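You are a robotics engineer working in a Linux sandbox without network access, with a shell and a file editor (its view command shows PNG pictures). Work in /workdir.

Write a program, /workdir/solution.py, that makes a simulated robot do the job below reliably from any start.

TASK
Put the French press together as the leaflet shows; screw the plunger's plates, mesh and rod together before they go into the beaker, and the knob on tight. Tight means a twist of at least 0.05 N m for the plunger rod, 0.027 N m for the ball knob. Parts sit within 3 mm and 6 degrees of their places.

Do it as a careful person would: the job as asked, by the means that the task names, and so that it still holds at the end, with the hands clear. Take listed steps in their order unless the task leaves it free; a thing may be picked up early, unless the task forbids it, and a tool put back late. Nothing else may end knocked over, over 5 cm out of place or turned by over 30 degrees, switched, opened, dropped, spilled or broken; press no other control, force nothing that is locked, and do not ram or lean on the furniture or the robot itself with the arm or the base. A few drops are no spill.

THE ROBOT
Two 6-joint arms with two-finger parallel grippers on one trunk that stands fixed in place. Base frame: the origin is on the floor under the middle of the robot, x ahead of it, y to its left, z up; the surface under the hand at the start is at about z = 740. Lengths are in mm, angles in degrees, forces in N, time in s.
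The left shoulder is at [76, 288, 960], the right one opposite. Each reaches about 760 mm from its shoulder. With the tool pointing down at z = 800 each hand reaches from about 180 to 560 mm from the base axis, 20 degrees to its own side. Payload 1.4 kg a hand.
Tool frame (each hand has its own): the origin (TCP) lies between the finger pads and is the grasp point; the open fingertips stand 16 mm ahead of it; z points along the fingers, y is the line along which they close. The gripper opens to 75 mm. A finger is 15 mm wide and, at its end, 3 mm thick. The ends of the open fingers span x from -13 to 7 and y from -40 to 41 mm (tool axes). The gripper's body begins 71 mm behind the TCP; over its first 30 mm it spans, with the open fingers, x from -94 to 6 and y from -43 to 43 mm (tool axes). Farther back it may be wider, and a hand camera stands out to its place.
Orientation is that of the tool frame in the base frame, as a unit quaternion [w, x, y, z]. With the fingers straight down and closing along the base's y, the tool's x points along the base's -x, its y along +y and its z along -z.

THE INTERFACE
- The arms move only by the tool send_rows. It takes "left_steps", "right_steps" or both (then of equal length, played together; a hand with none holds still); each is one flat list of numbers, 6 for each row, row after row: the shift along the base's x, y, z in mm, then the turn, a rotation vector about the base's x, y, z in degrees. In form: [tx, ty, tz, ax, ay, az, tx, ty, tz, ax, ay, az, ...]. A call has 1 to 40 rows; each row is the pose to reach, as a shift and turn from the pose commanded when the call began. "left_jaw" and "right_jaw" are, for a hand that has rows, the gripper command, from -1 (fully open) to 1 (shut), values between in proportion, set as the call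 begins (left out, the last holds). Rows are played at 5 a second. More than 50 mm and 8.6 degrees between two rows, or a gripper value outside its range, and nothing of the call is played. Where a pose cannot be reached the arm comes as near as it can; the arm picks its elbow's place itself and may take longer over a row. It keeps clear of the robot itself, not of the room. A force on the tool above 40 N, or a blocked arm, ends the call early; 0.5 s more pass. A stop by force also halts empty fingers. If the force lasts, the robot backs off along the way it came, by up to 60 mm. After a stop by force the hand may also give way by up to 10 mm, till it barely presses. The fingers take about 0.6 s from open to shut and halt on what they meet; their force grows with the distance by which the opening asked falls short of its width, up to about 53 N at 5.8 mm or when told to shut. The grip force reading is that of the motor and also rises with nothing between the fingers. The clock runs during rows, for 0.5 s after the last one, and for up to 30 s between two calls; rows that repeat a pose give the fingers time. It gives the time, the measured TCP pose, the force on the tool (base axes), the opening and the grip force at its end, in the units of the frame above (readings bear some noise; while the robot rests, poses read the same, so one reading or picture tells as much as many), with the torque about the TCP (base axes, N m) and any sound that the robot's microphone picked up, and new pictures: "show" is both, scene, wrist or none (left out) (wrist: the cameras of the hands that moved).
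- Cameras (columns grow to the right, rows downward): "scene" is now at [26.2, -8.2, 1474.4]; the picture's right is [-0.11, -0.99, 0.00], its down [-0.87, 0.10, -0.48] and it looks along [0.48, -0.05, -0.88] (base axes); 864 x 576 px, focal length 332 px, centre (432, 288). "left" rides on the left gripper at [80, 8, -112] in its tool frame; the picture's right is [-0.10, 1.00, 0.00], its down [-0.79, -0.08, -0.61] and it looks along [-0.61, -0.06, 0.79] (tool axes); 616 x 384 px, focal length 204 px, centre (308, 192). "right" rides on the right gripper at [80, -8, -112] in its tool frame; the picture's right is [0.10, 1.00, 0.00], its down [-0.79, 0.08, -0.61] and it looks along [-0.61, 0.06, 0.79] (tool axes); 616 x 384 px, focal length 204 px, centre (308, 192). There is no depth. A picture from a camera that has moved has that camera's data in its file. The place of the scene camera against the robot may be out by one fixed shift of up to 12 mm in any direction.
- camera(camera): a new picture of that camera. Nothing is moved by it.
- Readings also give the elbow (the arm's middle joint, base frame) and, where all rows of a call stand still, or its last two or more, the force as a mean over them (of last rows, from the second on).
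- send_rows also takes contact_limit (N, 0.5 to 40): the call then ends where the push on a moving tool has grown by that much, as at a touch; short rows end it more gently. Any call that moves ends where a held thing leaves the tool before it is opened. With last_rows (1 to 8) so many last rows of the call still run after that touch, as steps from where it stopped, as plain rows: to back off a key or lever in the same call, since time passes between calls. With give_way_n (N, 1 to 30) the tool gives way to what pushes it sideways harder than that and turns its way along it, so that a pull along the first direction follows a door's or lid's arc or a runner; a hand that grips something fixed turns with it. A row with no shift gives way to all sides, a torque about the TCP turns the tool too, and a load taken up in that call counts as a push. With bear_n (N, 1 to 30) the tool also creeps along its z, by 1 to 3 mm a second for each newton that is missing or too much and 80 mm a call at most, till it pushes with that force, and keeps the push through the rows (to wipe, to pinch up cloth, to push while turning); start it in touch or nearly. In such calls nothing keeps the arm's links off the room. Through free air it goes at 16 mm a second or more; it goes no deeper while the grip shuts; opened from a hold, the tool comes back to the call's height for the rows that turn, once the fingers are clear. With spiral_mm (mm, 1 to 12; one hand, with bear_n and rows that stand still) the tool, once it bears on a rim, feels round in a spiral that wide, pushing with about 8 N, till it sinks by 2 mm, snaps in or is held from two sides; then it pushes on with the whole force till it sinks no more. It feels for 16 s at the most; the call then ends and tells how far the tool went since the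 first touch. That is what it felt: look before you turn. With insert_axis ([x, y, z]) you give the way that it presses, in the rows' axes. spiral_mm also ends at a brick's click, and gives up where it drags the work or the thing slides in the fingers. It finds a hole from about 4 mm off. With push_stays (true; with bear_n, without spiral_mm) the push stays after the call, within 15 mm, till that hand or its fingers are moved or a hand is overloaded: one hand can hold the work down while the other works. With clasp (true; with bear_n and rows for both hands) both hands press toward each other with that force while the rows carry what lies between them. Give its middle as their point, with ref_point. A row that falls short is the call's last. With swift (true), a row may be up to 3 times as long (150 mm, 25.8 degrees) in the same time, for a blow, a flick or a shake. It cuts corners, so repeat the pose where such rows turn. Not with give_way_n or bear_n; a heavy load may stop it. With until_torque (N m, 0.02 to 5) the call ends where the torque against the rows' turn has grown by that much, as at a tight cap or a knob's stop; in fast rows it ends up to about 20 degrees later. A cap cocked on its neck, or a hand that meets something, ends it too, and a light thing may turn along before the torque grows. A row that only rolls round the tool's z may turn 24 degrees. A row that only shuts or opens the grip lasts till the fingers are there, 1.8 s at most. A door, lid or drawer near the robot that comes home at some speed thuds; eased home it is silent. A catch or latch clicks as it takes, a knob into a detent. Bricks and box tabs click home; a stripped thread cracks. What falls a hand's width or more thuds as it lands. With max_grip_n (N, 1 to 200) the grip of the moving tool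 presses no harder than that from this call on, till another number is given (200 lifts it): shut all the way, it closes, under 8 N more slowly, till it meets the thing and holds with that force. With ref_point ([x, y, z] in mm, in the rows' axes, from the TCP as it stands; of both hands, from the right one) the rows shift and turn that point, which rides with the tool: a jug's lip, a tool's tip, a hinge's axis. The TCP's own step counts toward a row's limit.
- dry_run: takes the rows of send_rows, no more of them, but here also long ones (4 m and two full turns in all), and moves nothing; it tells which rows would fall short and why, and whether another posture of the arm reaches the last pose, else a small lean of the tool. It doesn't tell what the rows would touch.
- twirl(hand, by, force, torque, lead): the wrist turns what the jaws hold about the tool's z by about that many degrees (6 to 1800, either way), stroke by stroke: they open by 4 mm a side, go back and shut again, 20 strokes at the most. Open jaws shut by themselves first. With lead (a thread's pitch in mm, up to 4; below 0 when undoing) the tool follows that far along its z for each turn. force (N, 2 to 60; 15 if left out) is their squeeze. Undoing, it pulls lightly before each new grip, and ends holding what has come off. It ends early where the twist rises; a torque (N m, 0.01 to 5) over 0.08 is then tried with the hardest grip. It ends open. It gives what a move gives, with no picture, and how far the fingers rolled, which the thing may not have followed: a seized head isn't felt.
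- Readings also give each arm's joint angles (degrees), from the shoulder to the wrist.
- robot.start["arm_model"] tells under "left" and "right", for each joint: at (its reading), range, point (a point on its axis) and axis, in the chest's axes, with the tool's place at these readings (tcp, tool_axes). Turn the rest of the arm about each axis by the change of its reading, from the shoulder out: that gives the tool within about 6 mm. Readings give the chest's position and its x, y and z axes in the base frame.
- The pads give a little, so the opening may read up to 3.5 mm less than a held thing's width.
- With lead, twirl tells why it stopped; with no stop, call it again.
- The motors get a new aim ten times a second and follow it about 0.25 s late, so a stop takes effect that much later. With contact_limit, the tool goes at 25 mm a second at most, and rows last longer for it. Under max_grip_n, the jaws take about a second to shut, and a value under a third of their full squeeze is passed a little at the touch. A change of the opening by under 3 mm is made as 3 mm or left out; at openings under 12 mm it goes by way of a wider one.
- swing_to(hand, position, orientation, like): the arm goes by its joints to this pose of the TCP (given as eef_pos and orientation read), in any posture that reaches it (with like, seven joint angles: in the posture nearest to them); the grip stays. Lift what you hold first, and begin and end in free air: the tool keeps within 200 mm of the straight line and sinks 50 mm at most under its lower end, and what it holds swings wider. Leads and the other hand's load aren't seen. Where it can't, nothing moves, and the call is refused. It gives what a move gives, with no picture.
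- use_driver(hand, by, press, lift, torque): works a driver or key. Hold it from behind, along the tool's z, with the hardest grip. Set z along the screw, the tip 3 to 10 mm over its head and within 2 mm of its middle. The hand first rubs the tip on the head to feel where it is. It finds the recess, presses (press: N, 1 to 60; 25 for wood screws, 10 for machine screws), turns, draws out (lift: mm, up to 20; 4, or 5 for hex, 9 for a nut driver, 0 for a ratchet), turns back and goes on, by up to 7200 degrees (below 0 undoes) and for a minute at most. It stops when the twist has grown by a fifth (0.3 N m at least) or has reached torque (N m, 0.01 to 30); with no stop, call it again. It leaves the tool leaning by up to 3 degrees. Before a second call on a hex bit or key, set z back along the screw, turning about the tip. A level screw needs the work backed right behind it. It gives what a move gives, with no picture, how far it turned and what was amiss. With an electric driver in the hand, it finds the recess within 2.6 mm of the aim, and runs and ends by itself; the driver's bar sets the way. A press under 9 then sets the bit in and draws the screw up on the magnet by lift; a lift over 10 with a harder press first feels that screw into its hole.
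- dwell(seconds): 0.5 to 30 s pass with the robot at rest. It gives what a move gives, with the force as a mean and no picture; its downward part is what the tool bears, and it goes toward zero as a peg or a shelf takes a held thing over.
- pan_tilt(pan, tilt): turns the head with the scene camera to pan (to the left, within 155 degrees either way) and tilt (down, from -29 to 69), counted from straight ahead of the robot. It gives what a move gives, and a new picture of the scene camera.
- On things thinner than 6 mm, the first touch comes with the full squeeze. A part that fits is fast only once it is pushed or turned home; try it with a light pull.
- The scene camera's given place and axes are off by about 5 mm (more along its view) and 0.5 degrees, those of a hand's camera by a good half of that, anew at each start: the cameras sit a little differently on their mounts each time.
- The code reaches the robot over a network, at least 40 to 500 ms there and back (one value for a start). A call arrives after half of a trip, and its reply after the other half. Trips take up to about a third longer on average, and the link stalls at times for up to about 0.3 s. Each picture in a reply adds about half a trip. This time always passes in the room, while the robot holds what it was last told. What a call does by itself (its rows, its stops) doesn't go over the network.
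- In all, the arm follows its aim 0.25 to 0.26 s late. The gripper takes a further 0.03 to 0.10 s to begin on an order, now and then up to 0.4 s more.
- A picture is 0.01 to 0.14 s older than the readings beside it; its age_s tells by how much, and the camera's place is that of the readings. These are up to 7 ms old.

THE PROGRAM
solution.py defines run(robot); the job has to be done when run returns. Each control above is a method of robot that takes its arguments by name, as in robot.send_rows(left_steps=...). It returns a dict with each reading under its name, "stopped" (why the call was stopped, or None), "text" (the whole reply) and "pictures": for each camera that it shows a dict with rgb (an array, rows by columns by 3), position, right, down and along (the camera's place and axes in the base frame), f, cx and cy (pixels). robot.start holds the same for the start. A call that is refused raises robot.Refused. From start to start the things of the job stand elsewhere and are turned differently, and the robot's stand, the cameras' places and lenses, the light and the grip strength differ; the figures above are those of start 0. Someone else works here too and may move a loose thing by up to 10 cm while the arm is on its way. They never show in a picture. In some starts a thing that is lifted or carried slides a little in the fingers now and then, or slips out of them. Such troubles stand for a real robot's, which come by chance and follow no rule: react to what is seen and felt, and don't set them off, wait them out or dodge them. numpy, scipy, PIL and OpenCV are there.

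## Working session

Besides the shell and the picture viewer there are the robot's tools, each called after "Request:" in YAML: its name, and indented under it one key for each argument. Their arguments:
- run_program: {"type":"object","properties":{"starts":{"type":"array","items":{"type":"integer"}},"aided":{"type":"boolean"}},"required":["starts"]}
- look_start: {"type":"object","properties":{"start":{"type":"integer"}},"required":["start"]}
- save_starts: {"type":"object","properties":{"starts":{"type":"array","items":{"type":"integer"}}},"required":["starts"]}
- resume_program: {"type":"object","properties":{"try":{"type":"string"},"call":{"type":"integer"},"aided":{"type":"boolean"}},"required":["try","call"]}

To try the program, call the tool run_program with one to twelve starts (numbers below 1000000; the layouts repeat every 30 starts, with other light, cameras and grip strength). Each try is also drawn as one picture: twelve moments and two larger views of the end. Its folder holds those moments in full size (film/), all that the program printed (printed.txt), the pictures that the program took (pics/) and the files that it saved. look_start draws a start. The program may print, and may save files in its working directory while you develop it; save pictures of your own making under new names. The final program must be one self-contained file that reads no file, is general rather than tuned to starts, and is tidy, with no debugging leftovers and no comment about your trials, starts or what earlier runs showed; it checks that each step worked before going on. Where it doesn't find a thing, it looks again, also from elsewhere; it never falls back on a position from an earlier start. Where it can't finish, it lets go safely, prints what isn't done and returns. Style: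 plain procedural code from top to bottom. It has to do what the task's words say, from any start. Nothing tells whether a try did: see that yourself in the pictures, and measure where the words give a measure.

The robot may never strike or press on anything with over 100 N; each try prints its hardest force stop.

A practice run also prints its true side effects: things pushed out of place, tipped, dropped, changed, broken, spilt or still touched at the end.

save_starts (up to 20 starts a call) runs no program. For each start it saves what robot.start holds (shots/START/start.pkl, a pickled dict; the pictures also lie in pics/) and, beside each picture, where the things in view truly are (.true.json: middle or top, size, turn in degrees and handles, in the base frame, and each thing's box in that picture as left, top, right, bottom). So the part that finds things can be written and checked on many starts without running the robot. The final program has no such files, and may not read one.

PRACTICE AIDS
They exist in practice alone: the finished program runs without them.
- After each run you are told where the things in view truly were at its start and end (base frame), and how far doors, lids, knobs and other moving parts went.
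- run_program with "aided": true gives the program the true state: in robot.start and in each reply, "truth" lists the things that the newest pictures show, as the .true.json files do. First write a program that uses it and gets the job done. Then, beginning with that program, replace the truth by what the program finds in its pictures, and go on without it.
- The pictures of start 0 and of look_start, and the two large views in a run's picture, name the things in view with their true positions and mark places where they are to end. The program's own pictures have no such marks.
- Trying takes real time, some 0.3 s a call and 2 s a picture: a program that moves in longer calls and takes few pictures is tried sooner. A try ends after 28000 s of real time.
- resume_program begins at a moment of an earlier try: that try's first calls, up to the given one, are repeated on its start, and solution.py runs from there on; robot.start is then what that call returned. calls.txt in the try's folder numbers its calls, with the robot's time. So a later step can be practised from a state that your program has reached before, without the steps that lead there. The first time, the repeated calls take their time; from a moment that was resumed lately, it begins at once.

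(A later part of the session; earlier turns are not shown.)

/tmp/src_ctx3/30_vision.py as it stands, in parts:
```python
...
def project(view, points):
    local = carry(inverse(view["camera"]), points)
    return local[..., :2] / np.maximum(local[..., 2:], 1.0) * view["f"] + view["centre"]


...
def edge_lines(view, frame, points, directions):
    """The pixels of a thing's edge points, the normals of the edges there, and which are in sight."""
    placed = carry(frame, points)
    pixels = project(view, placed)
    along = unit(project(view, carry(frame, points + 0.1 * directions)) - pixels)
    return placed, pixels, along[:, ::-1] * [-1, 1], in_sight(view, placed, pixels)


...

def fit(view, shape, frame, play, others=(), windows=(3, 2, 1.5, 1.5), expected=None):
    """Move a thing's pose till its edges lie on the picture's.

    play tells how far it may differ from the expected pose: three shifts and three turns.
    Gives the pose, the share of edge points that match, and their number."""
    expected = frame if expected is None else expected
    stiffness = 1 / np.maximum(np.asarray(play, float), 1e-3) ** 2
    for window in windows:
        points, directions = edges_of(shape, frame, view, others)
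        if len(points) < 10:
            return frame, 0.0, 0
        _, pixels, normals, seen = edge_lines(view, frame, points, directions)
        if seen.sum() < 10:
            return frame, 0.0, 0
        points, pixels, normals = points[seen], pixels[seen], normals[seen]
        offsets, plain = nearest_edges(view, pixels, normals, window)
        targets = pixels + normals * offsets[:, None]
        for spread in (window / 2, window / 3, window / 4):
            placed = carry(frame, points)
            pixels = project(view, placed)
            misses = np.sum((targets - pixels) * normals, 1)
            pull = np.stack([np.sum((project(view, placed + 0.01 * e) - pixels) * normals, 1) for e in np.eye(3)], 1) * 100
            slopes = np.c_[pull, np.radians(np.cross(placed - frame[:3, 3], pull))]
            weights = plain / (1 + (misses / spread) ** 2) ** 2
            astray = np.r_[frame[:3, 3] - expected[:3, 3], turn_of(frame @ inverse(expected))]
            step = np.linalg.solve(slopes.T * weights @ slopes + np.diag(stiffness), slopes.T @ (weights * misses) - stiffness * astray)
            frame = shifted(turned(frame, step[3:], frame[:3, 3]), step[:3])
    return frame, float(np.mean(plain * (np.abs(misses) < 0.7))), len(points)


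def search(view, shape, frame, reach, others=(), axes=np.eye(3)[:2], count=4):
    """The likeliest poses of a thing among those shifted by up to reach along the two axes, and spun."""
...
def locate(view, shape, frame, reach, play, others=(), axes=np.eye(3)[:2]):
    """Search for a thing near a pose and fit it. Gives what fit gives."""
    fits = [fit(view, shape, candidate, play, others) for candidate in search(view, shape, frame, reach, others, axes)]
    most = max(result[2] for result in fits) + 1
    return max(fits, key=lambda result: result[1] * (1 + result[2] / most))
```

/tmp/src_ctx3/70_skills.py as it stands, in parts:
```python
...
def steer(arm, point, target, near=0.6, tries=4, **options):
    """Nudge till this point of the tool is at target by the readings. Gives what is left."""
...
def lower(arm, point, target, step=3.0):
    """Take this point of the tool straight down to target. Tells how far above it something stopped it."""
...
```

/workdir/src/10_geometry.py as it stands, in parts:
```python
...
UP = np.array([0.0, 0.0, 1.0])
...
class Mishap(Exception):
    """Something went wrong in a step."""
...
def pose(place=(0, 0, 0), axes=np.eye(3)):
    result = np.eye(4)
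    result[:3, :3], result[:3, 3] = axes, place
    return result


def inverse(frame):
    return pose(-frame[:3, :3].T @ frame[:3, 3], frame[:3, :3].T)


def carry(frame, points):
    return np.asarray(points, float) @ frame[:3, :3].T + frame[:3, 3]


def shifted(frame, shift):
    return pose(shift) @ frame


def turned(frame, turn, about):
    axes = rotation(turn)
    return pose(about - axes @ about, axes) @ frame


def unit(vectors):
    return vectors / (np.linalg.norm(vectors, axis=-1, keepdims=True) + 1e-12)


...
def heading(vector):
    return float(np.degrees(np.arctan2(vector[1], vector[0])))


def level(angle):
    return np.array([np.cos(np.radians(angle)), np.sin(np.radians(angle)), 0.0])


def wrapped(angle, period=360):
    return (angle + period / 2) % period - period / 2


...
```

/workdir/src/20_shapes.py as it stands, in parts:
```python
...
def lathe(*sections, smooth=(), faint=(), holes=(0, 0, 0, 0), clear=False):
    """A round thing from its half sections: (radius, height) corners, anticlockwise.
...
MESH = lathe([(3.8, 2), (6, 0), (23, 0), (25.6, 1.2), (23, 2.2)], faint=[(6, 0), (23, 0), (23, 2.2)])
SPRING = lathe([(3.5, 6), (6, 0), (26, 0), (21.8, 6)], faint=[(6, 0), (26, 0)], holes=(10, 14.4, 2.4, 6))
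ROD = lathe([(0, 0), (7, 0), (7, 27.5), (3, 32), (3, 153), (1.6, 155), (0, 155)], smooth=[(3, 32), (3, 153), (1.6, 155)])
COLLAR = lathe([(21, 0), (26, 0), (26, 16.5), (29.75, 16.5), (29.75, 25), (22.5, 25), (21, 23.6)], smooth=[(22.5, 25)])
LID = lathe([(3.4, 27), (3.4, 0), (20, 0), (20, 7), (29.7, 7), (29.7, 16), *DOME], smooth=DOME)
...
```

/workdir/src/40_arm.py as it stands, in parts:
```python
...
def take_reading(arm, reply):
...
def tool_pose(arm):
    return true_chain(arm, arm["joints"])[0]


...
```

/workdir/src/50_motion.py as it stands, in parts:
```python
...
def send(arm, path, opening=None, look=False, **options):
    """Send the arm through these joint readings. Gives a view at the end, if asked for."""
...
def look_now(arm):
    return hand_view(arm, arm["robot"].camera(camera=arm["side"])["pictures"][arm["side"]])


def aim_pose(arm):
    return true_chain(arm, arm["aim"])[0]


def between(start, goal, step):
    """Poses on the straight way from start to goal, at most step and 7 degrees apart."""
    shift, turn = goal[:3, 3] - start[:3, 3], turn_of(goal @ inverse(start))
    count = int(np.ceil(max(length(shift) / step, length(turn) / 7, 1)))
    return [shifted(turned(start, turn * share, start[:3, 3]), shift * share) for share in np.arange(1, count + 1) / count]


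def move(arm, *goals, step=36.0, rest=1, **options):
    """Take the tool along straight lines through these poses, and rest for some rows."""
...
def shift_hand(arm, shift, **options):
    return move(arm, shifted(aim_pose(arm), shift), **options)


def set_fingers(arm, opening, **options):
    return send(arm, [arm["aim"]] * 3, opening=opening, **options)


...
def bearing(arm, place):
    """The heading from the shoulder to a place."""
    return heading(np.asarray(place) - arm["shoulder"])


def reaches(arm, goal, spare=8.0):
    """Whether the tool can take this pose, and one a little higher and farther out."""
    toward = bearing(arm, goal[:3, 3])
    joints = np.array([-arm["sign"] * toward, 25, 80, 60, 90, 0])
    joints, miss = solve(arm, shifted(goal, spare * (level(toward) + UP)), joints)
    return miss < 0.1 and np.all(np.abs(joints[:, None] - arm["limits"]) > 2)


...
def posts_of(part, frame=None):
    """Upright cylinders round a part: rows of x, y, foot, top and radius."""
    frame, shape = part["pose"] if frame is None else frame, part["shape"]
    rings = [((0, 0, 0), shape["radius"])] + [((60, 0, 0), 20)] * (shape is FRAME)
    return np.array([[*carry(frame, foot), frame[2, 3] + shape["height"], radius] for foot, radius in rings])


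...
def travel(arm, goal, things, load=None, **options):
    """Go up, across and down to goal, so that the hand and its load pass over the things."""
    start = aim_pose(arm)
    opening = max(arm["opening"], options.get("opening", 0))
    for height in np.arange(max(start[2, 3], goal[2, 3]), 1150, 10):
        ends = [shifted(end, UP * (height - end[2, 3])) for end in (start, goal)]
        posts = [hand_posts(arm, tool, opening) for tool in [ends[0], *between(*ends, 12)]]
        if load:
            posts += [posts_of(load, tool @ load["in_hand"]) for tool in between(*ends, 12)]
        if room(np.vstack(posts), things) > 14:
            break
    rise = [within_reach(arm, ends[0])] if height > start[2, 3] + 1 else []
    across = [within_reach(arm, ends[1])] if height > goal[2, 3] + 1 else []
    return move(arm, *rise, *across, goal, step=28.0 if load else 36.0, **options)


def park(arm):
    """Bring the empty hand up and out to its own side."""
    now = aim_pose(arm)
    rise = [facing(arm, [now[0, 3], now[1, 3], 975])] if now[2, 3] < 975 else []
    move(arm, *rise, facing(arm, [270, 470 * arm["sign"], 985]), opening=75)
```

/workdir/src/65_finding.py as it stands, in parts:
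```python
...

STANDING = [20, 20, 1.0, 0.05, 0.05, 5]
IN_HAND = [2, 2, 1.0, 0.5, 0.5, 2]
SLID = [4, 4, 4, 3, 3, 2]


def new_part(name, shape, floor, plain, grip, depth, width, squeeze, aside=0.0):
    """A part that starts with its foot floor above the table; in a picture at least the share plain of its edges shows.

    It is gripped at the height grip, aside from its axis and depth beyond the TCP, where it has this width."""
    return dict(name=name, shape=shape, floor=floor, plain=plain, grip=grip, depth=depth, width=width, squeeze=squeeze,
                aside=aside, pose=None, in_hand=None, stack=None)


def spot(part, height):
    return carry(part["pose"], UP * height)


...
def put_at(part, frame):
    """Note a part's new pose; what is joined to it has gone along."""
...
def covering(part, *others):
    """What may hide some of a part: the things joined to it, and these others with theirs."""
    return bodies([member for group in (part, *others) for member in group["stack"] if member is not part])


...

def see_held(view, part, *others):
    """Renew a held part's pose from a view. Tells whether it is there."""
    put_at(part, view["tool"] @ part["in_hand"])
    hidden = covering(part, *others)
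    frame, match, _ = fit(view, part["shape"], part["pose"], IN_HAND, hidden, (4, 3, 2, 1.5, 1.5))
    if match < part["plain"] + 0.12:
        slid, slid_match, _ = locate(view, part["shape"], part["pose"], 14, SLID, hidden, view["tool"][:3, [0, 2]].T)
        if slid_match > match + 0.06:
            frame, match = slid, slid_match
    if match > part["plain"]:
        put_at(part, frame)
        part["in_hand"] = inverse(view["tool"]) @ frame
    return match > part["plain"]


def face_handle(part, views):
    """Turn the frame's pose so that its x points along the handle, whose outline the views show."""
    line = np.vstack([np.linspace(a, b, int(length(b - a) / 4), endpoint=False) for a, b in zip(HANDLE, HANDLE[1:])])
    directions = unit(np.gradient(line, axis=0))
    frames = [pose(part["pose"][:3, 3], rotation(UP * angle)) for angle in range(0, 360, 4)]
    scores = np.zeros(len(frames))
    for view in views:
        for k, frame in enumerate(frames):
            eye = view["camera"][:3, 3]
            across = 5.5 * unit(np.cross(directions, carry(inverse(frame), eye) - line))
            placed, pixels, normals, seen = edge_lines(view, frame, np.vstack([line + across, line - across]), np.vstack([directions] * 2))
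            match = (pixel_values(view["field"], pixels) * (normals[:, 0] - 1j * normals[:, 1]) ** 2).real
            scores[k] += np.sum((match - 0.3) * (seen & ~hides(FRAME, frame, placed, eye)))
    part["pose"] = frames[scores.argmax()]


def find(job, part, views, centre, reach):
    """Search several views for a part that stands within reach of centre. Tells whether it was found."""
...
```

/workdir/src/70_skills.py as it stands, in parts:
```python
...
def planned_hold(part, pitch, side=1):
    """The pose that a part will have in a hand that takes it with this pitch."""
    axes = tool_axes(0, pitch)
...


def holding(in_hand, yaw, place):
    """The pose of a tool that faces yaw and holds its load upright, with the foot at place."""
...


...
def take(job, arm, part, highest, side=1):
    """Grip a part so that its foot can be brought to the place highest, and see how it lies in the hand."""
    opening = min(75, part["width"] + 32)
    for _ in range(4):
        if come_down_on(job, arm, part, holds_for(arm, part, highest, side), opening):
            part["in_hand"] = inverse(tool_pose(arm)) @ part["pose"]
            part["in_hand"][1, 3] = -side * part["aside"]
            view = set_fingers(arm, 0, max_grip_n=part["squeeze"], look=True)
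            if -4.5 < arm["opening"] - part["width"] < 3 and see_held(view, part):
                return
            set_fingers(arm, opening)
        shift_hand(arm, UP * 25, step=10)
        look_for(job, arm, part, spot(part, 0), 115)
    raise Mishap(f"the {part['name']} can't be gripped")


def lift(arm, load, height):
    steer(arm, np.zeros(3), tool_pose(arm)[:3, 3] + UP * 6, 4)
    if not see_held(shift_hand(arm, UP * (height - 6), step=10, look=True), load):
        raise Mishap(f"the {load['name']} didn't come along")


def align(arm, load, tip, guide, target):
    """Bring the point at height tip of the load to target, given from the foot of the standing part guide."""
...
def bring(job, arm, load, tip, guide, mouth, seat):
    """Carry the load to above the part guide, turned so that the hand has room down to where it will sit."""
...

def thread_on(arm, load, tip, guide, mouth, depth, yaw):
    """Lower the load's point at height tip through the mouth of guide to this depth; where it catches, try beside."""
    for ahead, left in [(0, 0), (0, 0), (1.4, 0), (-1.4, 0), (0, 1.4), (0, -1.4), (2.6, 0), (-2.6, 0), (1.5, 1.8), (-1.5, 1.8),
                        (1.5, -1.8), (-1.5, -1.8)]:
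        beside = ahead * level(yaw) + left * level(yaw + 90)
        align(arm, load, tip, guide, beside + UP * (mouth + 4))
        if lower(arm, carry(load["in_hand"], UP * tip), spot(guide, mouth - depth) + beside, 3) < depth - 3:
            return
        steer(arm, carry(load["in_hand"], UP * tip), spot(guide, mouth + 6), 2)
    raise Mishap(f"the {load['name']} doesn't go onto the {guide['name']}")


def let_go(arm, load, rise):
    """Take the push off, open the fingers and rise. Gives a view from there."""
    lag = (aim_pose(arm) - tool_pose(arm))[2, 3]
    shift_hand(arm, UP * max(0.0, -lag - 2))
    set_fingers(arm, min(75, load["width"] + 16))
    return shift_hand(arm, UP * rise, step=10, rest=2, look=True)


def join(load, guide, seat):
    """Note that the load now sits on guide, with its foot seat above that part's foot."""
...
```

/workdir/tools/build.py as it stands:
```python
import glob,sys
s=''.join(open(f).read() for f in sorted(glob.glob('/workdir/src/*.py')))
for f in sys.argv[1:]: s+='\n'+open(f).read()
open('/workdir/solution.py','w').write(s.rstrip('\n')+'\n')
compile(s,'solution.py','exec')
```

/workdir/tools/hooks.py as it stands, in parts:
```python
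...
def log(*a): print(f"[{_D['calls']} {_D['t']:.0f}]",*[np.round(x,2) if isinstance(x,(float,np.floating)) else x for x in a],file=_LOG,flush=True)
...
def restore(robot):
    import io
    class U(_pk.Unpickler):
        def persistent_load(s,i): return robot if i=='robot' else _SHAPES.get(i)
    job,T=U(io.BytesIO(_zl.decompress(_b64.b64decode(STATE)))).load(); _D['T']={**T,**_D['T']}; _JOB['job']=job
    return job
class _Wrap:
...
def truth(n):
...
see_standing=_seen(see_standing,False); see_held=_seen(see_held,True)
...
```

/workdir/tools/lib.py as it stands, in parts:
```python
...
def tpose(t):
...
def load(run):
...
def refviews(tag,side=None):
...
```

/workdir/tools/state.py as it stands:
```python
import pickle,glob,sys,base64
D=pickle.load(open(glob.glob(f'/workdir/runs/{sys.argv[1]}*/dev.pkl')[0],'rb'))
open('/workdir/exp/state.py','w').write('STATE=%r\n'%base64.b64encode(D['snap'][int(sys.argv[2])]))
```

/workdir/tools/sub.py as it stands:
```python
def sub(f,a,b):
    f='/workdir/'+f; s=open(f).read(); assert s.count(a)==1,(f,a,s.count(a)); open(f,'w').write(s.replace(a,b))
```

```bash
cd /workdir && python3 - <<'E'
exec(open('tools/sub.py').read())
sub('src/20_shapes.py','''SPRING = lathe([(3.5, 6), (6, 0), (26, 0), (21.8, 6)], faint=[(6, 0), (26, 0)], holes''','''SPRING = lathe([(3.5, 6), (6, 0), (26, 0), (21.5, 6)], faint=[(6, 0), (26, 0), (21.5, 6)], holes''')
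sub('src/30_vision.py','''windows=(3, 2, 1.5, 1.5), expected=None):
    """Move a thing's pose till its edges lie on the picture's.

    play tells how far it may differ from the expected pose: three shifts and three turns.
''','''windows=(3, 2, 1.5, 1.5), expected=None, pivot=(0, 0, 0)):
    """Move a thing's pose till its edges lie on the picture's.

    play tells how far it may differ from the expected pose: three shifts, and three turns about its point pivot.
''')
sub('src/30_vision.py','''            placed = carry(frame, points)
            pixels = project(view, placed)
            misses''','''            placed, about = carry(frame, points), carry(frame, pivot)
            pixels = project(view, placed)
            misses''')
sub('src/30_vision.py','np.cross(placed - frame[:3, 3], pull)','np.cross(placed - about, pull)')
sub('src/30_vision.py','np.r_[frame[:3, 3] - expected[:3, 3], turn_of','np.r_[about - carry(expected, pivot), turn_of')
sub('src/30_vision.py','turned(frame, step[3:], frame[:3, 3])','turned(frame, step[3:], about)')
s=open('src/65_finding.py').read()
a=s.index('def see_held'); b=s.index('def face_handle')
s=s[:a]+'''def see_held(view, part, *others, play=CARRIED):
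    """Renew a held part's pose from a view. Tells whether it is there."""
    put_at(part, view["tool"] @ part["in_hand"])
    shape, hidden, pivot = part["shape"], covering(part, *others), UP * part["grip"]
    frame, match, _ = fit(view, shape, part["pose"], play, hidden, (4, 3, 2, 1.5, 1.5), pivot=pivot)
    if match < part["plain"] + 0.1:
        forward = unit(np.cross(view["tool"][:3, 1], UP))
        axes = np.array([forward, UP * 3 if play is CARRIED else np.cross(UP, forward)])
        fits = [fit(view, shape, candidate, play, hidden, pivot=pivot) for candidate in search(view, shape, part["pose"], 6, hidden, axes)]
        frame, match, _ = max([(frame, match + 0.05, 0), *fits], key=lambda result: result[1])
    if match > part["plain"]:
        put_at(part, frame)
        part["in_hand"] = inverse(view["tool"]) @ frame
    return match > part["plain"]


'''+s[b:]
s=s.replace('''STANDING = [20, 20, 1.0, 0.05, 0.05, 5]
IN_HAND = [2, 2, 1.0, 0.5, 0.5, 2]
SLID = [4, 4, 4, 3, 3, 2]
''','''# How freely a part shifts and turns: where it stands, as the fingers shut on it, and once it hangs in them.
STANDING = [20, 20, 1.0, 0.05, 0.05, 5]
GRIPPED = [3, 3, 0.1, 0.3, 0.3, 5]
CARRIED = [0.08, 0.08, 2, 0.7, 0.7, 2]
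''')
open('src/65_finding.py','w').write(s)
sub('src/70_skills.py','''< 3 and see_held(view, part):''','''< 3 and see_held(view, part, play=GRIPPED):''')
sub('src/70_skills.py','''            part["in_hand"][1, 3] = -side * part["aside"]
''','')
s=open('src/70_skills.py').read()
a=s.index('def thread_on'); b=s.index('def let_go')
s=s[:a]+'''def thread_on(arm, load, tip, guide, mouth, depth, yaw):
    """Lower the load's point at height tip through the mouth of guide to this depth; where it catches, try beside."""
    for ahead, left in [(0, 0), (0, 0), (1.4, 0), (-1.4, 0), (0, 1.4), (0, -1.4), (2.6, 0), (-2.6, 0), (1.5, 1.8), (-1.5, 1.8),
                        (1.5, -1.8), (-1.5, -1.8)]:
        beside = ahead * level(yaw) + left * level(yaw + 90)
        align(arm, load, tip, guide, beside + UP * (mouth + 4))
        early = lower(arm, carry(load["in_hand"], UP * tip), spot(guide, mouth - depth) + beside, 2.5) - depth
        if early < -min(depth - 1.5, 5):
            return
        if abs(early) > 1:
            sight = carry(load["in_hand"], UP * tip) - (arm["mount"] @ arm["given_mount"])[:3, 3]
            load["in_hand"] = shifted(load["in_hand"], sight * np.clip(early, -4, 4) / abs(sight @ load["in_hand"][:3, 2]))
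        steer(arm, carry(load["in_hand"], UP * tip), spot(guide, mouth + 6), 2)
    raise Mishap(f"the {load['name']} doesn't go onto the {guide['name']}")


'''+s[b:]
s=s.replace('''    steer(arm, np.zeros(3), tool_pose(arm)[:3, 3] + UP * 6, 4)
    if not see_held(shift_hand(arm, UP * (height - 6), step=10, look=True), load):''','''    shift_hand(arm, UP * 14, step=4)
    if not see_held(shift_hand(arm, UP * (height - 6), step=10, look=True), load):''')
open('src/70_skills.py','w').write(s)
E
cat > /tmp/b.py <<'E'
exec(open('/workdir/tools/lib.py').read())
for s in (25,11,18,22,9,12):
    p=new_part("spring plate", SPRING, 16, 0.5, 3, 10, 52, 30); p['stack']=[p]
    V=[v for v in refviews('cal','left') if v['s']==s]; T=V[-1]['T']; tp=tpose(T['spring plate'])
    ok=find(dict(parts=[p]),p,V[:4],np.array(T['blue tray']['centre']),100)
    print(s,ok,ok and (p['pose']-tp)[:3,3],[np.round(locate(v,SPRING,tp,4,STANDING)[1:],2) for v in V[:4]])
E
python3 /tmp/b.py
```

```text
25 True [-0.59 -0.34  0.03] [array([ 0.99, 88.  ]), array([ 0.82, 88.  ]), array([ 0.98, 88.  ])]
11 True [-2.25 -0.69  0.03] [array([ 0.98, 88.  ]), array([ 0.86, 88.  ]), array([ 0.97, 88.  ])]
18 True [-0.43  0.32  0.05] [array([ 0.81, 88.  ]), array([ 0.6, 88. ]), array([ 0.79, 88.  ])]
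22 True [-0.74 -0.47  0.02] [array([ 0.95, 88.  ]), array([ 0.96, 88.  ]), array([ 0.93, 88.  ])]
9 True [-0.88 -0.26  0.04] [array([ 0.85, 88.  ]), array([ 0.88, 88.  ]), array([ 0.83, 88.  ])]
12 True [-3.08  0.8   0.02] [array([ 0.95, 88.  ]), array([ 0.94, 88.  ]), array([ 0.95, 88.  ])]
```

```bash
cd /workdir && python3 - <<'E'
exec(open('tools/sub.py').read())
sub('src/20_shapes.py','''COLLAR = lathe''','''PLUNGER = dict(ROD, holes=(10, 14.4, 2.4, 0))  # the rod with the spring plate's holes at its foot
COLLAR = lathe''')
sub('src/50_motion.py','''        if load:
            posts += [posts_of(load, tool @ load["in_hand"]) for tool in between(*ends, 12)]
''','''        for part in load["stack"] if load else []:
            posts += [posts_of(part, tool @ load["in_hand"] @ inverse(load["pose"]) @ part["pose"]) for tool in between(*ends, 12)]
''')
s=open('src/70_skills.py').read()
s+='''

# ---------------------------------------------------------------- screwing

def wrist_sweep(arm, part):
    """A hold on a standing part, and the yaws between which the hand can turn it."""
    for half in (100, 90, 80, 65, 50):
        yaws = bearing(arm, spot(part, 0)) + np.linspace(half, -half, 9)
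        for pitch in range(0, 22, 3):
            hold = planned_hold(part, pitch)
            if all(reaches(arm, holding(hold, yaw, spot(part, 0)), 4) for yaw in yaws[[4, 0, 8, 2, 6]]):
                return hold, yaws
    raise Mishap(f"the {arm['side']} hand can't turn the {part['name']} there")


def stroke(arm, part, guide, hold, yaws, press, squeeze):
    """With the open fingers round a part: wind back, look, grip, turn clockwise while pushing press mm down, and open."""
    now = heading(np.cross(aim_pose(arm)[:3, 1], UP))
    back = [yaw for yaw in yaws[::-1] if yaw > now + 5] or yaws[:1]
    view = move(arm, *[holding(hold, yaw, spot(part, 0)) for yaw in back], rest=2, look=True)
    if not see_standing(view, guide, 8):
        raise Mishap(f"the {guide['name']} isn't seen under the hand")
    frame, match, _ = fit(view, part["shape"], part["pose"], [0.3, 0.3, 3, 0.05, 0.05, 5], covering(part))
    if match > part["plain"]:
        part["pose"][2, 3] = frame[2, 3]
    steer(arm, hold[:3, 3], spot(part, 0), 1.0)
    set_fingers(arm, 0, max_grip_n=squeeze)
    if not -4.5 < arm["opening"] - part["width"] < 3:
        raise Mishap(f"the fingers missed the {part['name']}")
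    sunk = carry(tool_pose(arm), hold[:3, 3])[2] - spot(part, 0)[2]
    if press > 4:
        move(arm, holding(hold, yaws[0], spot(part, sunk - press)), step=4)
    move(arm, *[holding(hold, yaw, spot(part, sunk - press)) for yaw in yaws])
    if press > 4:
        move(arm, holding(hold, yaws[-1], spot(part, sunk - 3)), step=4)
    send(arm, [arm["aim"]] * 2, opening=part["width"] + 30)
'''
open('src/70_skills.py','w').write(s)
s=open('src/80_job.py').read()
s+='''

def set_rod(job):
    """Stand the rod on the stud, and leave the open fingers round it."""
    arm, rod, spring = job["left"], job["rod"], job["spring plate"]
    take(job, arm, rod, spot(spring, 43))
    lift(arm, rod, 35)
    yaw = bring(job, arm, rod, 0, spring, 18, 6)
    thread_on(arm, rod, 0, spring, 18, 9, yaw)
    join(rod, spring, 12)
    let_go(arm, rod, 0)


def screw_rod(job):
    arm, rod, spring = job["left"], job["rod"], job["spring plate"]
    hold, yaws = wrist_sweep(arm, rod)
    press, spin = 3, None
    for _ in range(30):
        stroke(arm, rod, spring, hold, yaws, press, 200)
        followed = spin is not None and abs(wrapped(heading(spring["pose"][:2, 0]) - spin, 36)) > 9
        spin = heading(spring["pose"][:2, 0])
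        log('spin', spin, 'h', rod["pose"][2, 3] - spring["pose"][2, 3], truth('rod'), truth('bottom plate'))
        if followed:
            break
    for _ in range(2):
        stroke(arm, rod, spring, hold, yaws, 14, 200)
        log('spin', heading(spring["pose"][:2, 0]), 'h', rod["pose"][2, 3] - spring["pose"][2, 3], truth('rod'), truth('bottom plate'))
    move(arm, *[holding(hold, yaw, spot(rod, 0)) for yaw in yaws[:3:-1]])
    see_standing(shift_hand(arm, UP * 55, step=10, look=True), spring, 8)
    rod.update(shape=PLUNGER, pose=spring["pose"] @ pose(UP * 6), grip=115)


def sink_plunger(job):
    arm, rod, frame = job["left"], job["rod"], job["frame"]
    take(job, arm, rod, spot(frame, 168))
    lift(arm, rod, 35)
    yaw = bring(job, arm, rod, -18, frame, 135, 31)
    thread_on(arm, rod, -18, frame, 135, 16, yaw)
    lower(arm, carry(rod["in_hand"], UP * -18), spot(frame, 25), 10)
    short = lower(arm, carry(rod["in_hand"], UP * -18), spot(frame, 7), 4) - 6
    join(rod, frame, 31)
    view = let_go(arm, rod, 62)
    if short > 4 or not see_standing(view, frame, 16):
        raise Mishap("the plunger didn't go down to the beaker's bottom")


def seat_collar(job):
    arm, collar, frame = job["right"], job["collar"], job["frame"]
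    take(job, arm, collar, spot(frame, 200))
    lift(arm, collar, 30)
    yaw = bring(job, arm, collar, 0, frame, 186, 118.5)
    move(arm, holding(collar["in_hand"], yaw, spot(frame, 145)), step=10)
    thread_on(arm, collar, 0, frame, 135, 10, yaw)
    short = lower(arm, collar["in_hand"][:3, 3], spot(frame, 113.5), 3) - 5
    join(collar, frame, 118.5)
    if not see_standing(let_go(arm, collar, 72), collar, 4):
        raise Mishap("the collar doesn't sit in the beaker")


def seat_lid(job):
    arm, lid, collar = job["right"], job["lid"], job["collar"]
    take(job, arm, lid, spot(collar, 82))
    lift(arm, lid, 30)
    yaw = bring(job, arm, lid, 0, collar, 67.5, 18)
    thread_on(arm, lid, 0, collar, 67.5, 12, yaw)
    lower(arm, lid["in_hand"][:3, 3], spot(collar, 30), 8)
    short = lower(arm, lid["in_hand"][:3, 3], spot(collar, 13), 3) - 5
    join(lid, collar, 18)
    if not see_standing(let_go(arm, lid, 62), lid, 4):
        raise Mishap("the lid doesn't sit on the collar")


def set_knob(job):
    arm, knob, lid = job["right"], job["knob"], job["lid"]
    take(job, arm, knob, spot(lid, 64))
    lift(arm, knob, 30)
    yaw = bring(job, arm, knob, 0, lid, 49.5, 38)
    thread_on(arm, knob, 0, lid, 49.5, 9, yaw)
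    join(knob, lid, 44)
    let_go(arm, knob, 0)
'''
open('src/80_job.py','w').write(s)
E
cat > exp/e6.py <<'E'
def run(robot):
    job=restore(robot)
    set_rod(job); log('ROD SET')
    screw_rod(job); log('ROD DONE')
    _D['verbose']=1
    sink_plunger(job); log('PLUNGER DONE'); park(job['left'])
    seat_collar(job); log('COLLAR DONE')
    seat_lid(job); log('LID DONE')
    set_knob(job); log('KNOB SET')
E
python3 tools/state.py 018 171; python3 tools/build.py exp/e6.py exp/state.py tools/hooks.py; tail -4 runs/018*/calls.txt | cut -c1-100; head -3 runs/018*/calls.txt
```

```text
185 329.7 s send_rows
186 331.4 s send_rows
187 333.7 s send_rows
188 337.9 s send_rows
1 3.2 s send_rows
2 6.2 s send_rows
3 7.6 s pan_tilt
```

```bash
cd /workdir && python3 - <<'E'
exec(open('tools/sub.py').read())
sub('tools/hooks.py',"_JOB['job']=job\n    return job","_JOB['job']=job; _D['calls']=STATE_CALL\n    return job")
open('tools/state.py','w').write('''import pickle,glob,sys,base64
D=pickle.load(open(glob.glob(f'/workdir/runs/{sys.argv[1]}*/dev.pkl')[0],'rb'))
open('/workdir/exp/state.py','w').write('STATE=%r\\nSTATE_CALL=%s\\n'%(base64.b64encode(D['snap'][int(sys.argv[2])]),sys.argv[-1]))
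''')
E
python3 tools/state.py 018 171 187; python3 tools/build.py exp/e6.py exp/state.py tools/hooks.py
```

```text
(no output)
```

Request:
resume_program:
  try: "018_start25"
  call: 187
  aided: true

```text
start 25: the program ran to its end; ended at 699 s after 119 calls; force stops 0; side effects: press rod is still touched; picture: runs/019_start25/film.png
truly, at the start (base frame, mm): copper frame middle [427.0, -74.0, 789.0], turned 151.0 degrees; glass beaker middle [463.0, -334.0, 806.0], turned -90.0 degrees; bottom plate middle [355.0, 240.0, 759.0], turned -90.0 degrees; mesh disc middle [445.0, 240.0, 757.0], turned -90.0 degrees; spring plate middle [445.0, 150.0, 759.0], turned -90.0 degrees; strainer collar middle [463.0, -238.0, 756.0], turned -90.0 degrees; copper lid middle [367.0, -334.0, 757.0], turned -90.0 degrees; plunger rod middle [355.0, 150.0, 821.0], turned -90.0 degrees; ball knob middle [367.0, -238.0, 757.0], turned -90.0 degrees; teal tray middle [415.0, -286.0, 747.0], turned -90.0 degrees; blue tray middle [400.0, 195.0, 752.0], turned -90.0 degrees; leaflet middle [646.0, -67.0, 873.0], turned -92.0 degrees
truly, at the end (base frame, mm): copper frame middle [283.0, -23.0, 789.0], turned 167.0 degrees; glass beaker middle [303.0, -28.0, 812.0], turned -37.0 degrees; mesh disc middle [349.0, 266.0, 758.0], turned 46.0 degrees; spring plate middle [348.0, 265.0, 762.0], turned 100.0 degrees; strainer collar middle [463.0, -238.0, 756.0], turned -90.0 degrees; copper lid middle [367.0, -334.0, 757.0], turned -90.0 degrees; plunger rod middle [345.0, 255.0, 842.0], turned 78.0 degrees; ball knob middle [367.0, -238.0, 757.0], turned -90.0 degrees; blue tray middle [400.0, 195.0, 752.0], turned -90.0 degrees; red napkin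 middle [361.0, -626.0, 756.0], its own corners [[326.0, -599.0, 741.0], [373.0, -547.0, 752.0], [459.0, -594.0, 766.0], [299.0, -721.0, 741.0]], 32% lying open; teal tray middle [415.0, -286.0, 747.0], turned -90.0 degrees; leaflet middle [646.0, -67.0, 873.0], turned -92.0 degrees
File "solution.py", line 1273, in f
    r=fn(*a,**k)
  File "solution.py", line 990, in stroke
    raise Mishap(f"the fingers missed the {part['name']}")
<run_path>.Mishap: the fingers missed the rod
```

```bash
cd /workdir; tools/L 019 | grep -v ' mv ' | grep -v stroke
```

```text
[187 334] best_stance pitch 0 twist 0
[188 337] v0 stand rod [357.3 154.1 743.9] m 0.67 126 y 0 | 355 150 744 t0 y-90
[189 339] v1 stand rod [356.8 154. 743.8] m 0.69 143 y 0 | 355 150 744 t0 y-90
[191 341] v2 stand rod [357. 154.2 743.3] m 0.73 166 y 0 | 355 150 744 t0 y-90
[192 344] v3 held rod [357.9 154.1 741.8] m 0.6 103 in [-3.3 -0.1 126.2] [-0.5 0.1] lean 0.3 op 4.8 | 355 150 744 t0 y-90
[192 344] take rod 
[194 347] v4 held rod [355.6 155.8 778.8] m 0.79 103 in [-3.4 -0. 126.4] [-0.5 0.] lean 1 op 4.8 | 354 150 781 t1 y-90
[194 347] best_stance pitch 0 twist 0
[195 350] v5 held rod [385.4 240.7 797.2] m 0.85 103 in [-3.5 -0.1 126.4] [-0.4 0.] lean 0.1 op 4.8 | 382 235 799 t0 y-74
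[195 350] v5 stand spring plate [355.6 246.4 755.6] m 1 86 y 152 | 353 241 756 t0 y-64
[197 352] v6 held rod [354.6 246.5 782.5] m 0.85 103 in [-3.5 -0.3 126.4] [-0.5 0.1] lean 0.3 op 4.8 | 352 241 784 t0 y-74
[197 352] v6 stand spring plate [355.6 246.4 755.6] m 0.95 69 y 152 | 353 241 756 t0 y-64
[200 356] v7 held rod [355.4 246.4 777.7] m 0.85 103 in [-3.6 -0.2 126.4] [-0.4 0.1] lean 0 op 4.8 | 352 241 780 t0 y-74
[200 356] v7 stand spring plate [355.5 246.3 755.7] m 0.99 68 y -172 | 353 241 756 t0 y-64
[208 367] lower 1.42
[208 367] thread_on rod spring plate 
[211 371] let_go rod 
[211 371] ROD SET
[212 376] v9 stand spring plate [356.9 248.9 755.7] m 0.97 67 y -171 | 352 242 756 t0 y-64
[217 390] spin -171.25 h 11.78 354 241 767 t0 y87 354 241 744 t0 y-93
[218 398] v10 stand spring plate [358.2 249.2 755.7] m 0.97 65 y -138 | 353 242 756 t0 y-66
[223 413] spin -137.98 h 10.73 353 241 767 t0 y-113 353 241 744 t0 y-97
[224 420] v11 stand spring plate [357.5 249.1 755.7] m 0.98 66 y -106 | 353 242 756 t0 y-70
[228 433] spin -105.99 h 9.54 353 241 766 t0 y49 353 241 744 t0 y-99
[229 441] v12 stand spring plate [357.4 249.1 755.8] m 1 65 y -72 | 353 242 756 t0 y-72
[235 457] spin -72.26 h 9.19 354 241 766 t0 y-150 354 241 744 t0 y-100
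[236 464] v13 stand spring plate [358.4 249. 755.8] m 1 64 y -74 | 354 242 756 t0 y-74
[241 479] spin -73.56 h 7.3 354 241 765 t0 y10 354 241 744 t0 y-103
[242 487] v14 stand spring plate [358.2 249.1 755.8] m 0.98 65 y -76 | 353 242 756 t0 y-77
[247 501] spin -76.06 h 7.89 353 242 765 t0 y171 353 242 744 t0 y-106
[248 509] v15 stand spring plate [357.6 249.4 755.8] m 1 64 y -43 | 353 242 756 t0 y-80
[253 523] spin -43.42 h 6.92 353 242 764 t0 y-28 353 242 744 t0 y-109
[254 531] v16 stand spring plate [357.8 249.6 755.9] m 1 67 y -10 | 353 242 756 t0 y-82
[259 545] spin -10.31 h 5.62 353 242 764 t0 y133 353 242 744 t0 y-111
[260 552] v17 stand spring plate [358.1 249.6 756.] m 0.94 68 y -12 | 353 242 756 t0 y-85
[266 568] spin -12.3 h 4.87 355 241 763 t0 y-67 355 241 744 t0 y-117
[267 576] v18 stand spring plate [360.4 248. 756.] m 1 66 y -17 | 356 241 756 t0 y-89
[272 590] spin -17.02 h 5.09 356 240 762 t0 y94 356 240 744 t0 y-120
[273 598] v19 stand spring plate [361.9 247.8 756.] m 1 66 y -20 | 357 240 756 t0 y-93
[278 612] spin -20.45 h 4.56 358 240 762 t0 y-104 358 240 744 t0 y-127
[279 620] v20 stand spring plate [361.8 247.6 756.] m 1 67 y -28 | 357 240 756 t0 y-100
[285 635] spin -27.51 h 3.87 359 246 762 t0 y58 359 246 744 t0 y44
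[286 643] v21 stand spring plate [364. 253.3 756.] m 0.93 72 y -1 | 359 246 756 t0 y70
[293 659] spin -1.5 h 4.54 361 250 762 t0 y-141 361 250 744 t0 y-153
[294 667] v22 stand spring plate [364.9 257.4 756.1] m 0.95 71 y 18 | 360 250 756 t0 y-126
[301 685] spin 17.74 h 3.82 349 268 762 t0 y78 349 268 744 t0 y74
[302 693] v23 stand spring plate [359.1 263.4 756.1] m 0.57 64 y 18 | 348 265 753 t11 y100
[306 698] Traceback (most recent call last):
 File "solution.py",line 1246,in run
 try: _run(_Wrap(robot))
 ~~~~^^^^^^^^^^^^^^
 File "solution.py",line 1180,in run
 screw_rod(job); log('ROD DONE')
 ~~~~~~~~~^^^^^
 File "solution.py",line 1121,in screw_rod
 ~~~~~~^^^^^^^^^^^^^^^^^^^^^^^^^^^^^^^^^^^^^^^
 File "solution.py",line 1273,in f
 r=fn(*a,**k)
 raise Mishap(f"the fingers missed the {part['name']}")
<run_path>.Mishap: the fingers missed the rod

[306 698] real 375.06 cpu 11.67
```

```bash
cd /workdir
cat > exp/e7.py <<'E'
def rel(): 
    T=_D['T']; return f"rel {wrapped(T['plunger rod']['yaw']-T['bottom plate']['yaw']):.0f} rod {truth('rod')} plate {truth('bottom plate')} spring y{T['spring plate']['yaw']}"
def run(robot):
    job=restore(robot); arm,rod,spring=job['left'],job['rod'],job['spring plate']
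    hold,yaws=wrist_sweep(arm,rod); mid=yaws[4]
    set_fingers(arm,36)
    move(arm,*[holding(hold,y,spot(rod,0)) for y in yaws[:3:-1]])
    for press in (6,10,14,18,24,30):
        view=move(arm,holding(hold,mid+20,spot(rod,0)),rest=2,look=True); see_standing(view,spring,8)
        steer(arm,hold[:3,3],spot(rod,0),0.8)
        set_fingers(arm,0,max_grip_n=200); F0=arm['force']; p0=tool_pose(arm)
        shift_hand(arm,-UP*press,step=4,rest=3); look_now(arm); log('press',press,arm['force']-F0,(tool_pose(arm)-p0)[:3,3],rel())
        for k in range(4):
            about=carry(aim_pose(arm),[-2,0,0])
            move(arm,turned(aim_pose(arm),-UP*10,about),look=True,rest=2); log('   ',arm['force']-F0,_D['last']['left_moment'],(tool_pose(arm)-p0)[:3,3],rel())
        shift_hand(arm,UP*(press-2),step=4); set_fingers(arm,36,look=True); log(' open',rel())
E
python3 tools/state.py 019 293; python3 tools/build.py exp/e7.py exp/state.py tools/hooks.py; sed -n 291,295p runs/019*/calls.txt
```

```text
291 649.9 s send_rows
292 657.7 s send_rows
293 659.2 s send_rows
294 667.0 s send_rows
295 668.7 s send_rows
```

Request:
resume_program:
  try: "019_start25"
  call: 293
  aided: true

```text
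start 25: the program ran to its end; ended at 806 s after 82 calls; force stops 0; side effects: none; picture: runs/020_start25/film.png
truly, at the start (base frame, mm): copper frame middle [427.0, -74.0, 789.0], turned 151.0 degrees; glass beaker middle [463.0, -334.0, 806.0], turned -90.0 degrees; bottom plate middle [355.0, 240.0, 759.0], turned -90.0 degrees; mesh disc middle [445.0, 240.0, 757.0], turned -90.0 degrees; spring plate middle [445.0, 150.0, 759.0], turned -90.0 degrees; strainer collar middle [463.0, -238.0, 756.0], turned -90.0 degrees; copper lid middle [367.0, -334.0, 757.0], turned -90.0 degrees; plunger rod middle [355.0, 150.0, 821.0], turned -90.0 degrees; ball knob middle [367.0, -238.0, 757.0], turned -90.0 degrees; teal tray middle [415.0, -286.0, 747.0], turned -90.0 degrees; blue tray middle [400.0, 195.0, 752.0], turned -90.0 degrees; leaflet middle [646.0, -67.0, 873.0], turned -92.0 degrees
truly, at the end (base frame, mm): copper frame middle [283.0, -23.0, 789.0], turned 167.0 degrees; glass beaker middle [303.0, -28.0, 812.0], turned -37.0 degrees; bottom plate middle [340.0, 269.0, 759.0], turned 100.0 degrees; mesh disc middle [340.0, 269.0, 755.0], turned 73.0 degrees; spring plate middle [341.0, 269.0, 759.0], turned 126.0 degrees; strainer collar middle [463.0, -238.0, 756.0], turned -90.0 degrees; copper lid middle [367.0, -334.0, 757.0], turned -90.0 degrees; plunger rod middle [340.0, 269.0, 839.0], turned 105.0 degrees; ball knob middle [367.0, -238.0, 757.0], turned -90.0 degrees; blue tray middle [400.0, 196.0, 752.0], turned -90.0 degrees; red napkin middle [361.0, -626.0, 756.0], its own corners [[326.0, -599.0, 741.0], [373.0, -547.0, 752.0], [459.0, -594.0, 766.0], [299.0, -721.0, 741.0]], 32% lying open; teal tray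 middle [415.0, -286.0, 747.0], turned -90.0 degrees
```

```bash
cd /workdir; tools/L 020
```

```text
[296 667] v0 stand spring plate [363.5 256.4 756.1] m 0.98 66 y 18 | 360 250 756 t0 y-126
[302 675] press 6 [2.4 -1. 3.9] [0.4 0.1 -0.3] rel 12 rod 361 251 762 t0 y-141 plate 361 250 744 t0 y-153 spring y-126
[303 677] [0.2 0.1 2.4] [0.01,0.03,0.02] [-2.1 0.6 0.2] rel 12 rod 358 252 762 t1 y-149 plate 358 251 744 t1 y-161 spring y-134
[304 679] [-0.9 1.7 2.] [-0.01,0.01,0.02] [-4. 2.5 0.2] rel 12 rod 356 253 762 t1 y-159 plate 355 252 744 t1 y-171 spring y-144
[305 681] [0.5 0.9 3.8] [0,-0.01,0.03] [-4.5 4.6 0.2] rel 11 rod 355 256 762 t1 y-169 plate 354 256 744 t1 y180 spring y-154
[306 683] [-0.8 0.3 2.5] [0,-0.05,0.05] [-3.3 6. 0.1] rel 11 rod 356 258 762 t1 y-179 plate 356 259 744 t1 y170 spring y-164
[308 686] open rel 12 rod 356 259 762 t0 y-179 plate 356 259 744 t0 y169 spring y-164
[309 689] v7 stand spring plate [358.5 264.6 756.1] m 0.94 68 y 16 | 355 259 756 t0 y-164
[316 698] press 10 [1.8 1.1 6.6] [-0.1 -0.1 -0.3] rel 11 rod 355 259 762 t0 y-179 plate 356 259 744 t0 y170 spring y-164
[317 700] [-2.7 0.7 5.] [0.02,0.01,0.02] [-2.2 0.2 0.] rel 12 rod 353 260 762 t1 y174 plate 353 259 744 t1 y162 spring y-171
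[318 702] [-3.2 2.2 3.8] [0.01,-0.01,0.05] [-3.6 2.8 0.1] rel 12 rod 351 262 762 t1 y164 plate 350 261 744 t1 y152 spring y179
[319 704] [-2.1 1.7 4.6] [0.04,-0.04,0.01] [-4.2 3.8 -0.1] rel 11 rod 350 264 762 t1 y154 plate 349 264 744 t1 y143 spring y169
[320 706] [0.8 1.4 6.6] [-0.03,-0.02,0.03] [-2.6 5.7 -0.1] rel 11 rod 352 266 762 t1 y144 plate 352 267 744 t1 y133 spring y159
[322 710] open rel 11 rod 351 267 762 t0 y144 plate 351 267 744 t0 y133 spring y159
[323 712] v14 stand spring plate [354.7 273.6 756.1] m 0.9 67 y 51 | 352 268 756 t0 y159
[329 721] press 14 [2.8 -2.2 9.3] [-0.1 0.2 -0.4] rel 11 rod 351 268 762 t0 y144 plate 351 267 744 t0 y133 spring y159
[330 723] [0.2 -2.3 8.] [0.09,-0.07,0.05] [-2.6 1. -0.2] rel 10 rod 349 269 762 t1 y135 plate 349 268 744 t1 y125 spring y151
[331 725] [-1.2 -2.5 7.8] [0.09,-0.12,0.04] [-3.9 1.1 -0.1] rel 10 rod 347 269 762 t1 y129 plate 346 268 744 t1 y119 spring y145
[332 727] [-0.4 -1.4 7.8] [0.03,-0.13,0.01] [-3.5 1.9 -0.2] rel 10 rod 347 269 762 t1 y128 plate 346 268 744 t1 y118 spring y145
[333 729] [-3.5 -2.1 7.6] [0.02,-0.11,0.08] [-3.5 1.7 -0.2] rel 7 rod 347 269 762 t1 y124 plate 346 268 744 t1 y117 spring y144
[335 733] open rel 6 rod 346 268 762 t0 y123 plate 346 268 744 t0 y117 spring y143
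[336 736] v21 stand spring plate [349.3 274.6 756.1] m 0.94 70 y 72 | 346 268 756 t0 y143
[343 745] press 18 [3.8 -0.2 11.3] [-0.5 -0.1 -0.8] rel 6 rod 345 269 762 t1 y123 plate 346 268 744 t1 y117 spring y143
[344 748] [-1.6 0.9 9.8] [0.11,-0.08,0.03] [-1.3 -0.5 -0.6] rel 6 rod 344 269 762 t1 y122 plate 345 268 744 t1 y116 spring y142
[345 749] [-1.4 0.3 10.3] [0.06,-0.13,0.03] [-1.7 -0.6 -0.7] rel 6 rod 344 269 762 t1 y117 plate 343 268 744 t1 y111 spring y137
[346 751] [-0.2 -0.2 11.3] [0.07,-0.26,0.07] [-1.8 -0.1 -0.8] rel 6 rod 343 269 762 t1 y114 plate 343 268 744 t1 y108 spring y135
[347 753] [-0.2 -0.2 9.7] [0.01,-0.21,0.03] [-1.8 -0.2 -1.1] rel 5 rod 343 269 762 t1 y113 plate 342 268 744 t1 y108 spring y134
[349 757] open rel 5 rod 342 268 762 t0 y112 plate 342 268 744 t0 y107 spring y133
[350 760] v28 stand spring plate [346.2 273.9 756.2] m 0.98 65 y 97 | 343 268 756 t0 y133
[355 767] press 24 [3.7 0.5 14.4] [-0.5 0.2 -0.3] rel 5 rod 342 268 762 t0 y112 plate 342 268 744 t0 y107 spring y133
[356 770] [-0.6 -0.5 13.2] [0.21,-0.21,0.06] [-0.8 -0.3 -0.3] rel 5 rod 341 269 762 t1 y111 plate 342 268 744 t0 y106 spring y132
[357 771] [0.2 -0.6 13.4] [0.2,-0.19,0.02] [-0.5 0.2 -0.5] rel 5 rod 341 269 762 t0 y110 plate 342 268 744 t0 y105 spring y131
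[358 773] [-0.4 -0.3 14.6] [0.09,-0.22,0.03] [-0.1 -0. -0.8] rel 5 rod 342 268 762 t0 y109 plate 341 268 744 t0 y104 spring y130
[359 775] [0.8 0.1 14.4] [0,-0.22,0] [-0.4 0.5 -1.1] rel 4 rod 342 269 762 t0 y108 plate 341 268 744 t0 y104 spring y130
[361 780] open rel 5 rod 341 268 762 t0 y108 plate 341 268 744 t0 y103 spring y129
[362 782] v35 stand spring plate [344.5 274.4 756.2] m 1 64 y 94 | 342 269 756 t0 y129
[369 793] press 30 [3.9 0.3 20.4] [0.1 -0.1 -0.7] rel 5 rod 341 269 762 t0 y107 plate 341 268 744 t0 y102 spring y129
[370 795] [2.7 -0.2 18.2] [0.29,-0.18,0] [0.2 -0.2 -1.] rel 5 rod 341 269 762 t0 y107 plate 341 268 744 t0 y102 spring y128
[371 797] [0.4 -0.1 18.1] [0.17,-0.19,0.01] [0.7 -0. -1.3] rel 4 rod 341 269 762 t0 y106 plate 341 269 744 t0 y102 spring y128
[372 799] [1.9 -0.5 17.4] [0.04,-0.24,0.05] [1.1 0.2 -2.] rel 5 rod 341 269 762 t0 y106 plate 341 269 744 t0 y101 spring y127
[373 801] [0.5 0.3 17.7] [-0.12,-0.24,0.03] [1.3 -0. -2.] rel 4 rod 341 269 762 t0 y105 plate 341 269 744 t0 y101 spring y127
[375 805] open rel 5 rod 340 269 762 t0 y105 plate 340 269 744 t0 y100 spring y126
[375 805] real 177.5 cpu 5.34
```

```bash
cd /workdir && cat > exp/e7.py <<'E'
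def rel(): 
    T=_D['T']; return f"rel {wrapped(T['plunger rod']['yaw']-T['bottom plate']['yaw']):.0f} rod {truth('rod')} plate {truth('bottom plate')} spring y{T['spring plate']['yaw']}"
def run(robot):
    job=restore(robot); arm,rod,spring=job['left'],job['rod'],job['spring plate']
    take_reading(arm,robot.start)
    hold,yaws=wrist_sweep(arm,rod); mid=yaws[4]
    for shut,press in ((0,0),(1,16),(0,0),(1,16)):
        view=move(arm,holding(hold,mid+30,spot(rod,0)),rest=2,look=True); see_standing(view,spring,8)
        steer(arm,hold[:3,3],spot(rod,0),0.8)
        if shut: set_fingers(arm,0,max_grip_n=200); shift_hand(arm,-UP*press,step=4,rest=3)
        M=[]
        for k in range(14):
            about=carry(aim_pose(arm),[-2,0,0])
            move(arm,turned(aim_pose(arm),-UP*5,about),rest=0); M.append([*_D['last']['left_moment'],*arm['force']])
        M=np.array(M); log(shut,(M[:,2]*100).astype(int),'mean',M[3:].mean(0)*[100,100,100,1,1,1])
        if shut: shift_hand(arm,UP*(press-2),step=4); set_fingers(arm,36,look=True); log(' open',rel())
    log(_D['last']['text'])
    for shut in (0,1):
      for tq in (0.02,0.035,0.05,0.07,0.1):
        if shut and tq!=0.02: set_fingers(arm,36)
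        move(arm,holding(hold,mid+30,spot(rod,0)),rest=2)
        if shut: steer(arm,hold[:3,3],spot(rod,0),0.8); set_fingers(arm,0,max_grip_n=200); shift_hand(arm,-UP*16,step=4,rest=3)
        about=carry(aim_pose(arm),[-2,0,0]); a0=aim_pose(arm); h0=heading(tool_pose(arm)[:2,1])
        try: move(arm,*[turned(a0,-UP*3*k,about) for k in range(1,16)],rest=1,until_torque=tq)
        except Mishap as e: pass
        log(shut,tq,heading(tool_pose(arm)[:2,1])-h0,_D['last']['left_moment'])
        if shut: move(arm,shifted(tool_pose(arm),-UP*2),step=4)
    set_fingers(arm,36,look=True); log(' open',rel())
E
python3 tools/state.py 020 374 375; python3 tools/build.py exp/e7.py exp/state.py tools/hooks.py
```

```text
(no output)
```

Request:
resume_program:
  try: "020_start25"
  call: 375
  aided: true

```text
start 25: the program ran to its end; ended at 1031 s after 130 calls; force stops 0; side effects: none; picture: runs/021_start25/film.png
truly, at the start (base frame, mm): copper frame middle [427.0, -74.0, 789.0], turned 151.0 degrees; glass beaker middle [463.0, -334.0, 806.0], turned -90.0 degrees; bottom plate middle [355.0, 240.0, 759.0], turned -90.0 degrees; mesh disc middle [445.0, 240.0, 757.0], turned -90.0 degrees; spring plate middle [445.0, 150.0, 759.0], turned -90.0 degrees; strainer collar middle [463.0, -238.0, 756.0], turned -90.0 degrees; copper lid middle [367.0, -334.0, 757.0], turned -90.0 degrees; plunger rod middle [355.0, 150.0, 821.0], turned -90.0 degrees; ball knob middle [367.0, -238.0, 757.0], turned -90.0 degrees; teal tray middle [415.0, -286.0, 747.0], turned -90.0 degrees; blue tray middle [400.0, 195.0, 752.0], turned -90.0 degrees; leaflet middle [646.0, -67.0, 873.0], turned -92.0 degrees
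truly, at the end (base frame, mm): copper frame middle [283.0, -23.0, 789.0], turned 167.0 degrees; glass beaker middle [303.0, -28.0, 812.0], turned -37.0 degrees; bottom plate middle [329.0, 266.0, 759.0], turned 46.0 degrees; mesh disc middle [329.0, 267.0, 755.0], turned 19.0 degrees; spring plate middle [329.0, 266.0, 759.0], turned 71.0 degrees; strainer collar middle [463.0, -238.0, 756.0], turned -90.0 degrees; copper lid middle [367.0, -334.0, 757.0], turned -90.0 degrees; plunger rod middle [329.0, 266.0, 839.0], turned 45.0 degrees; ball knob middle [367.0, -238.0, 757.0], turned -90.0 degrees; blue tray middle [400.0, 197.0, 752.0], turned -90.0 degrees; red napkin middle [361.0, -626.0, 756.0], its own corners [[326.0, -599.0, 741.0], [373.0, -547.0, 752.0], [459.0, -594.0, 766.0], [299.0, -721.0, 741.0]], 32% lying open; teal tray middle [415.0, -286.0, 747.0], turned -90.0 degrees
```

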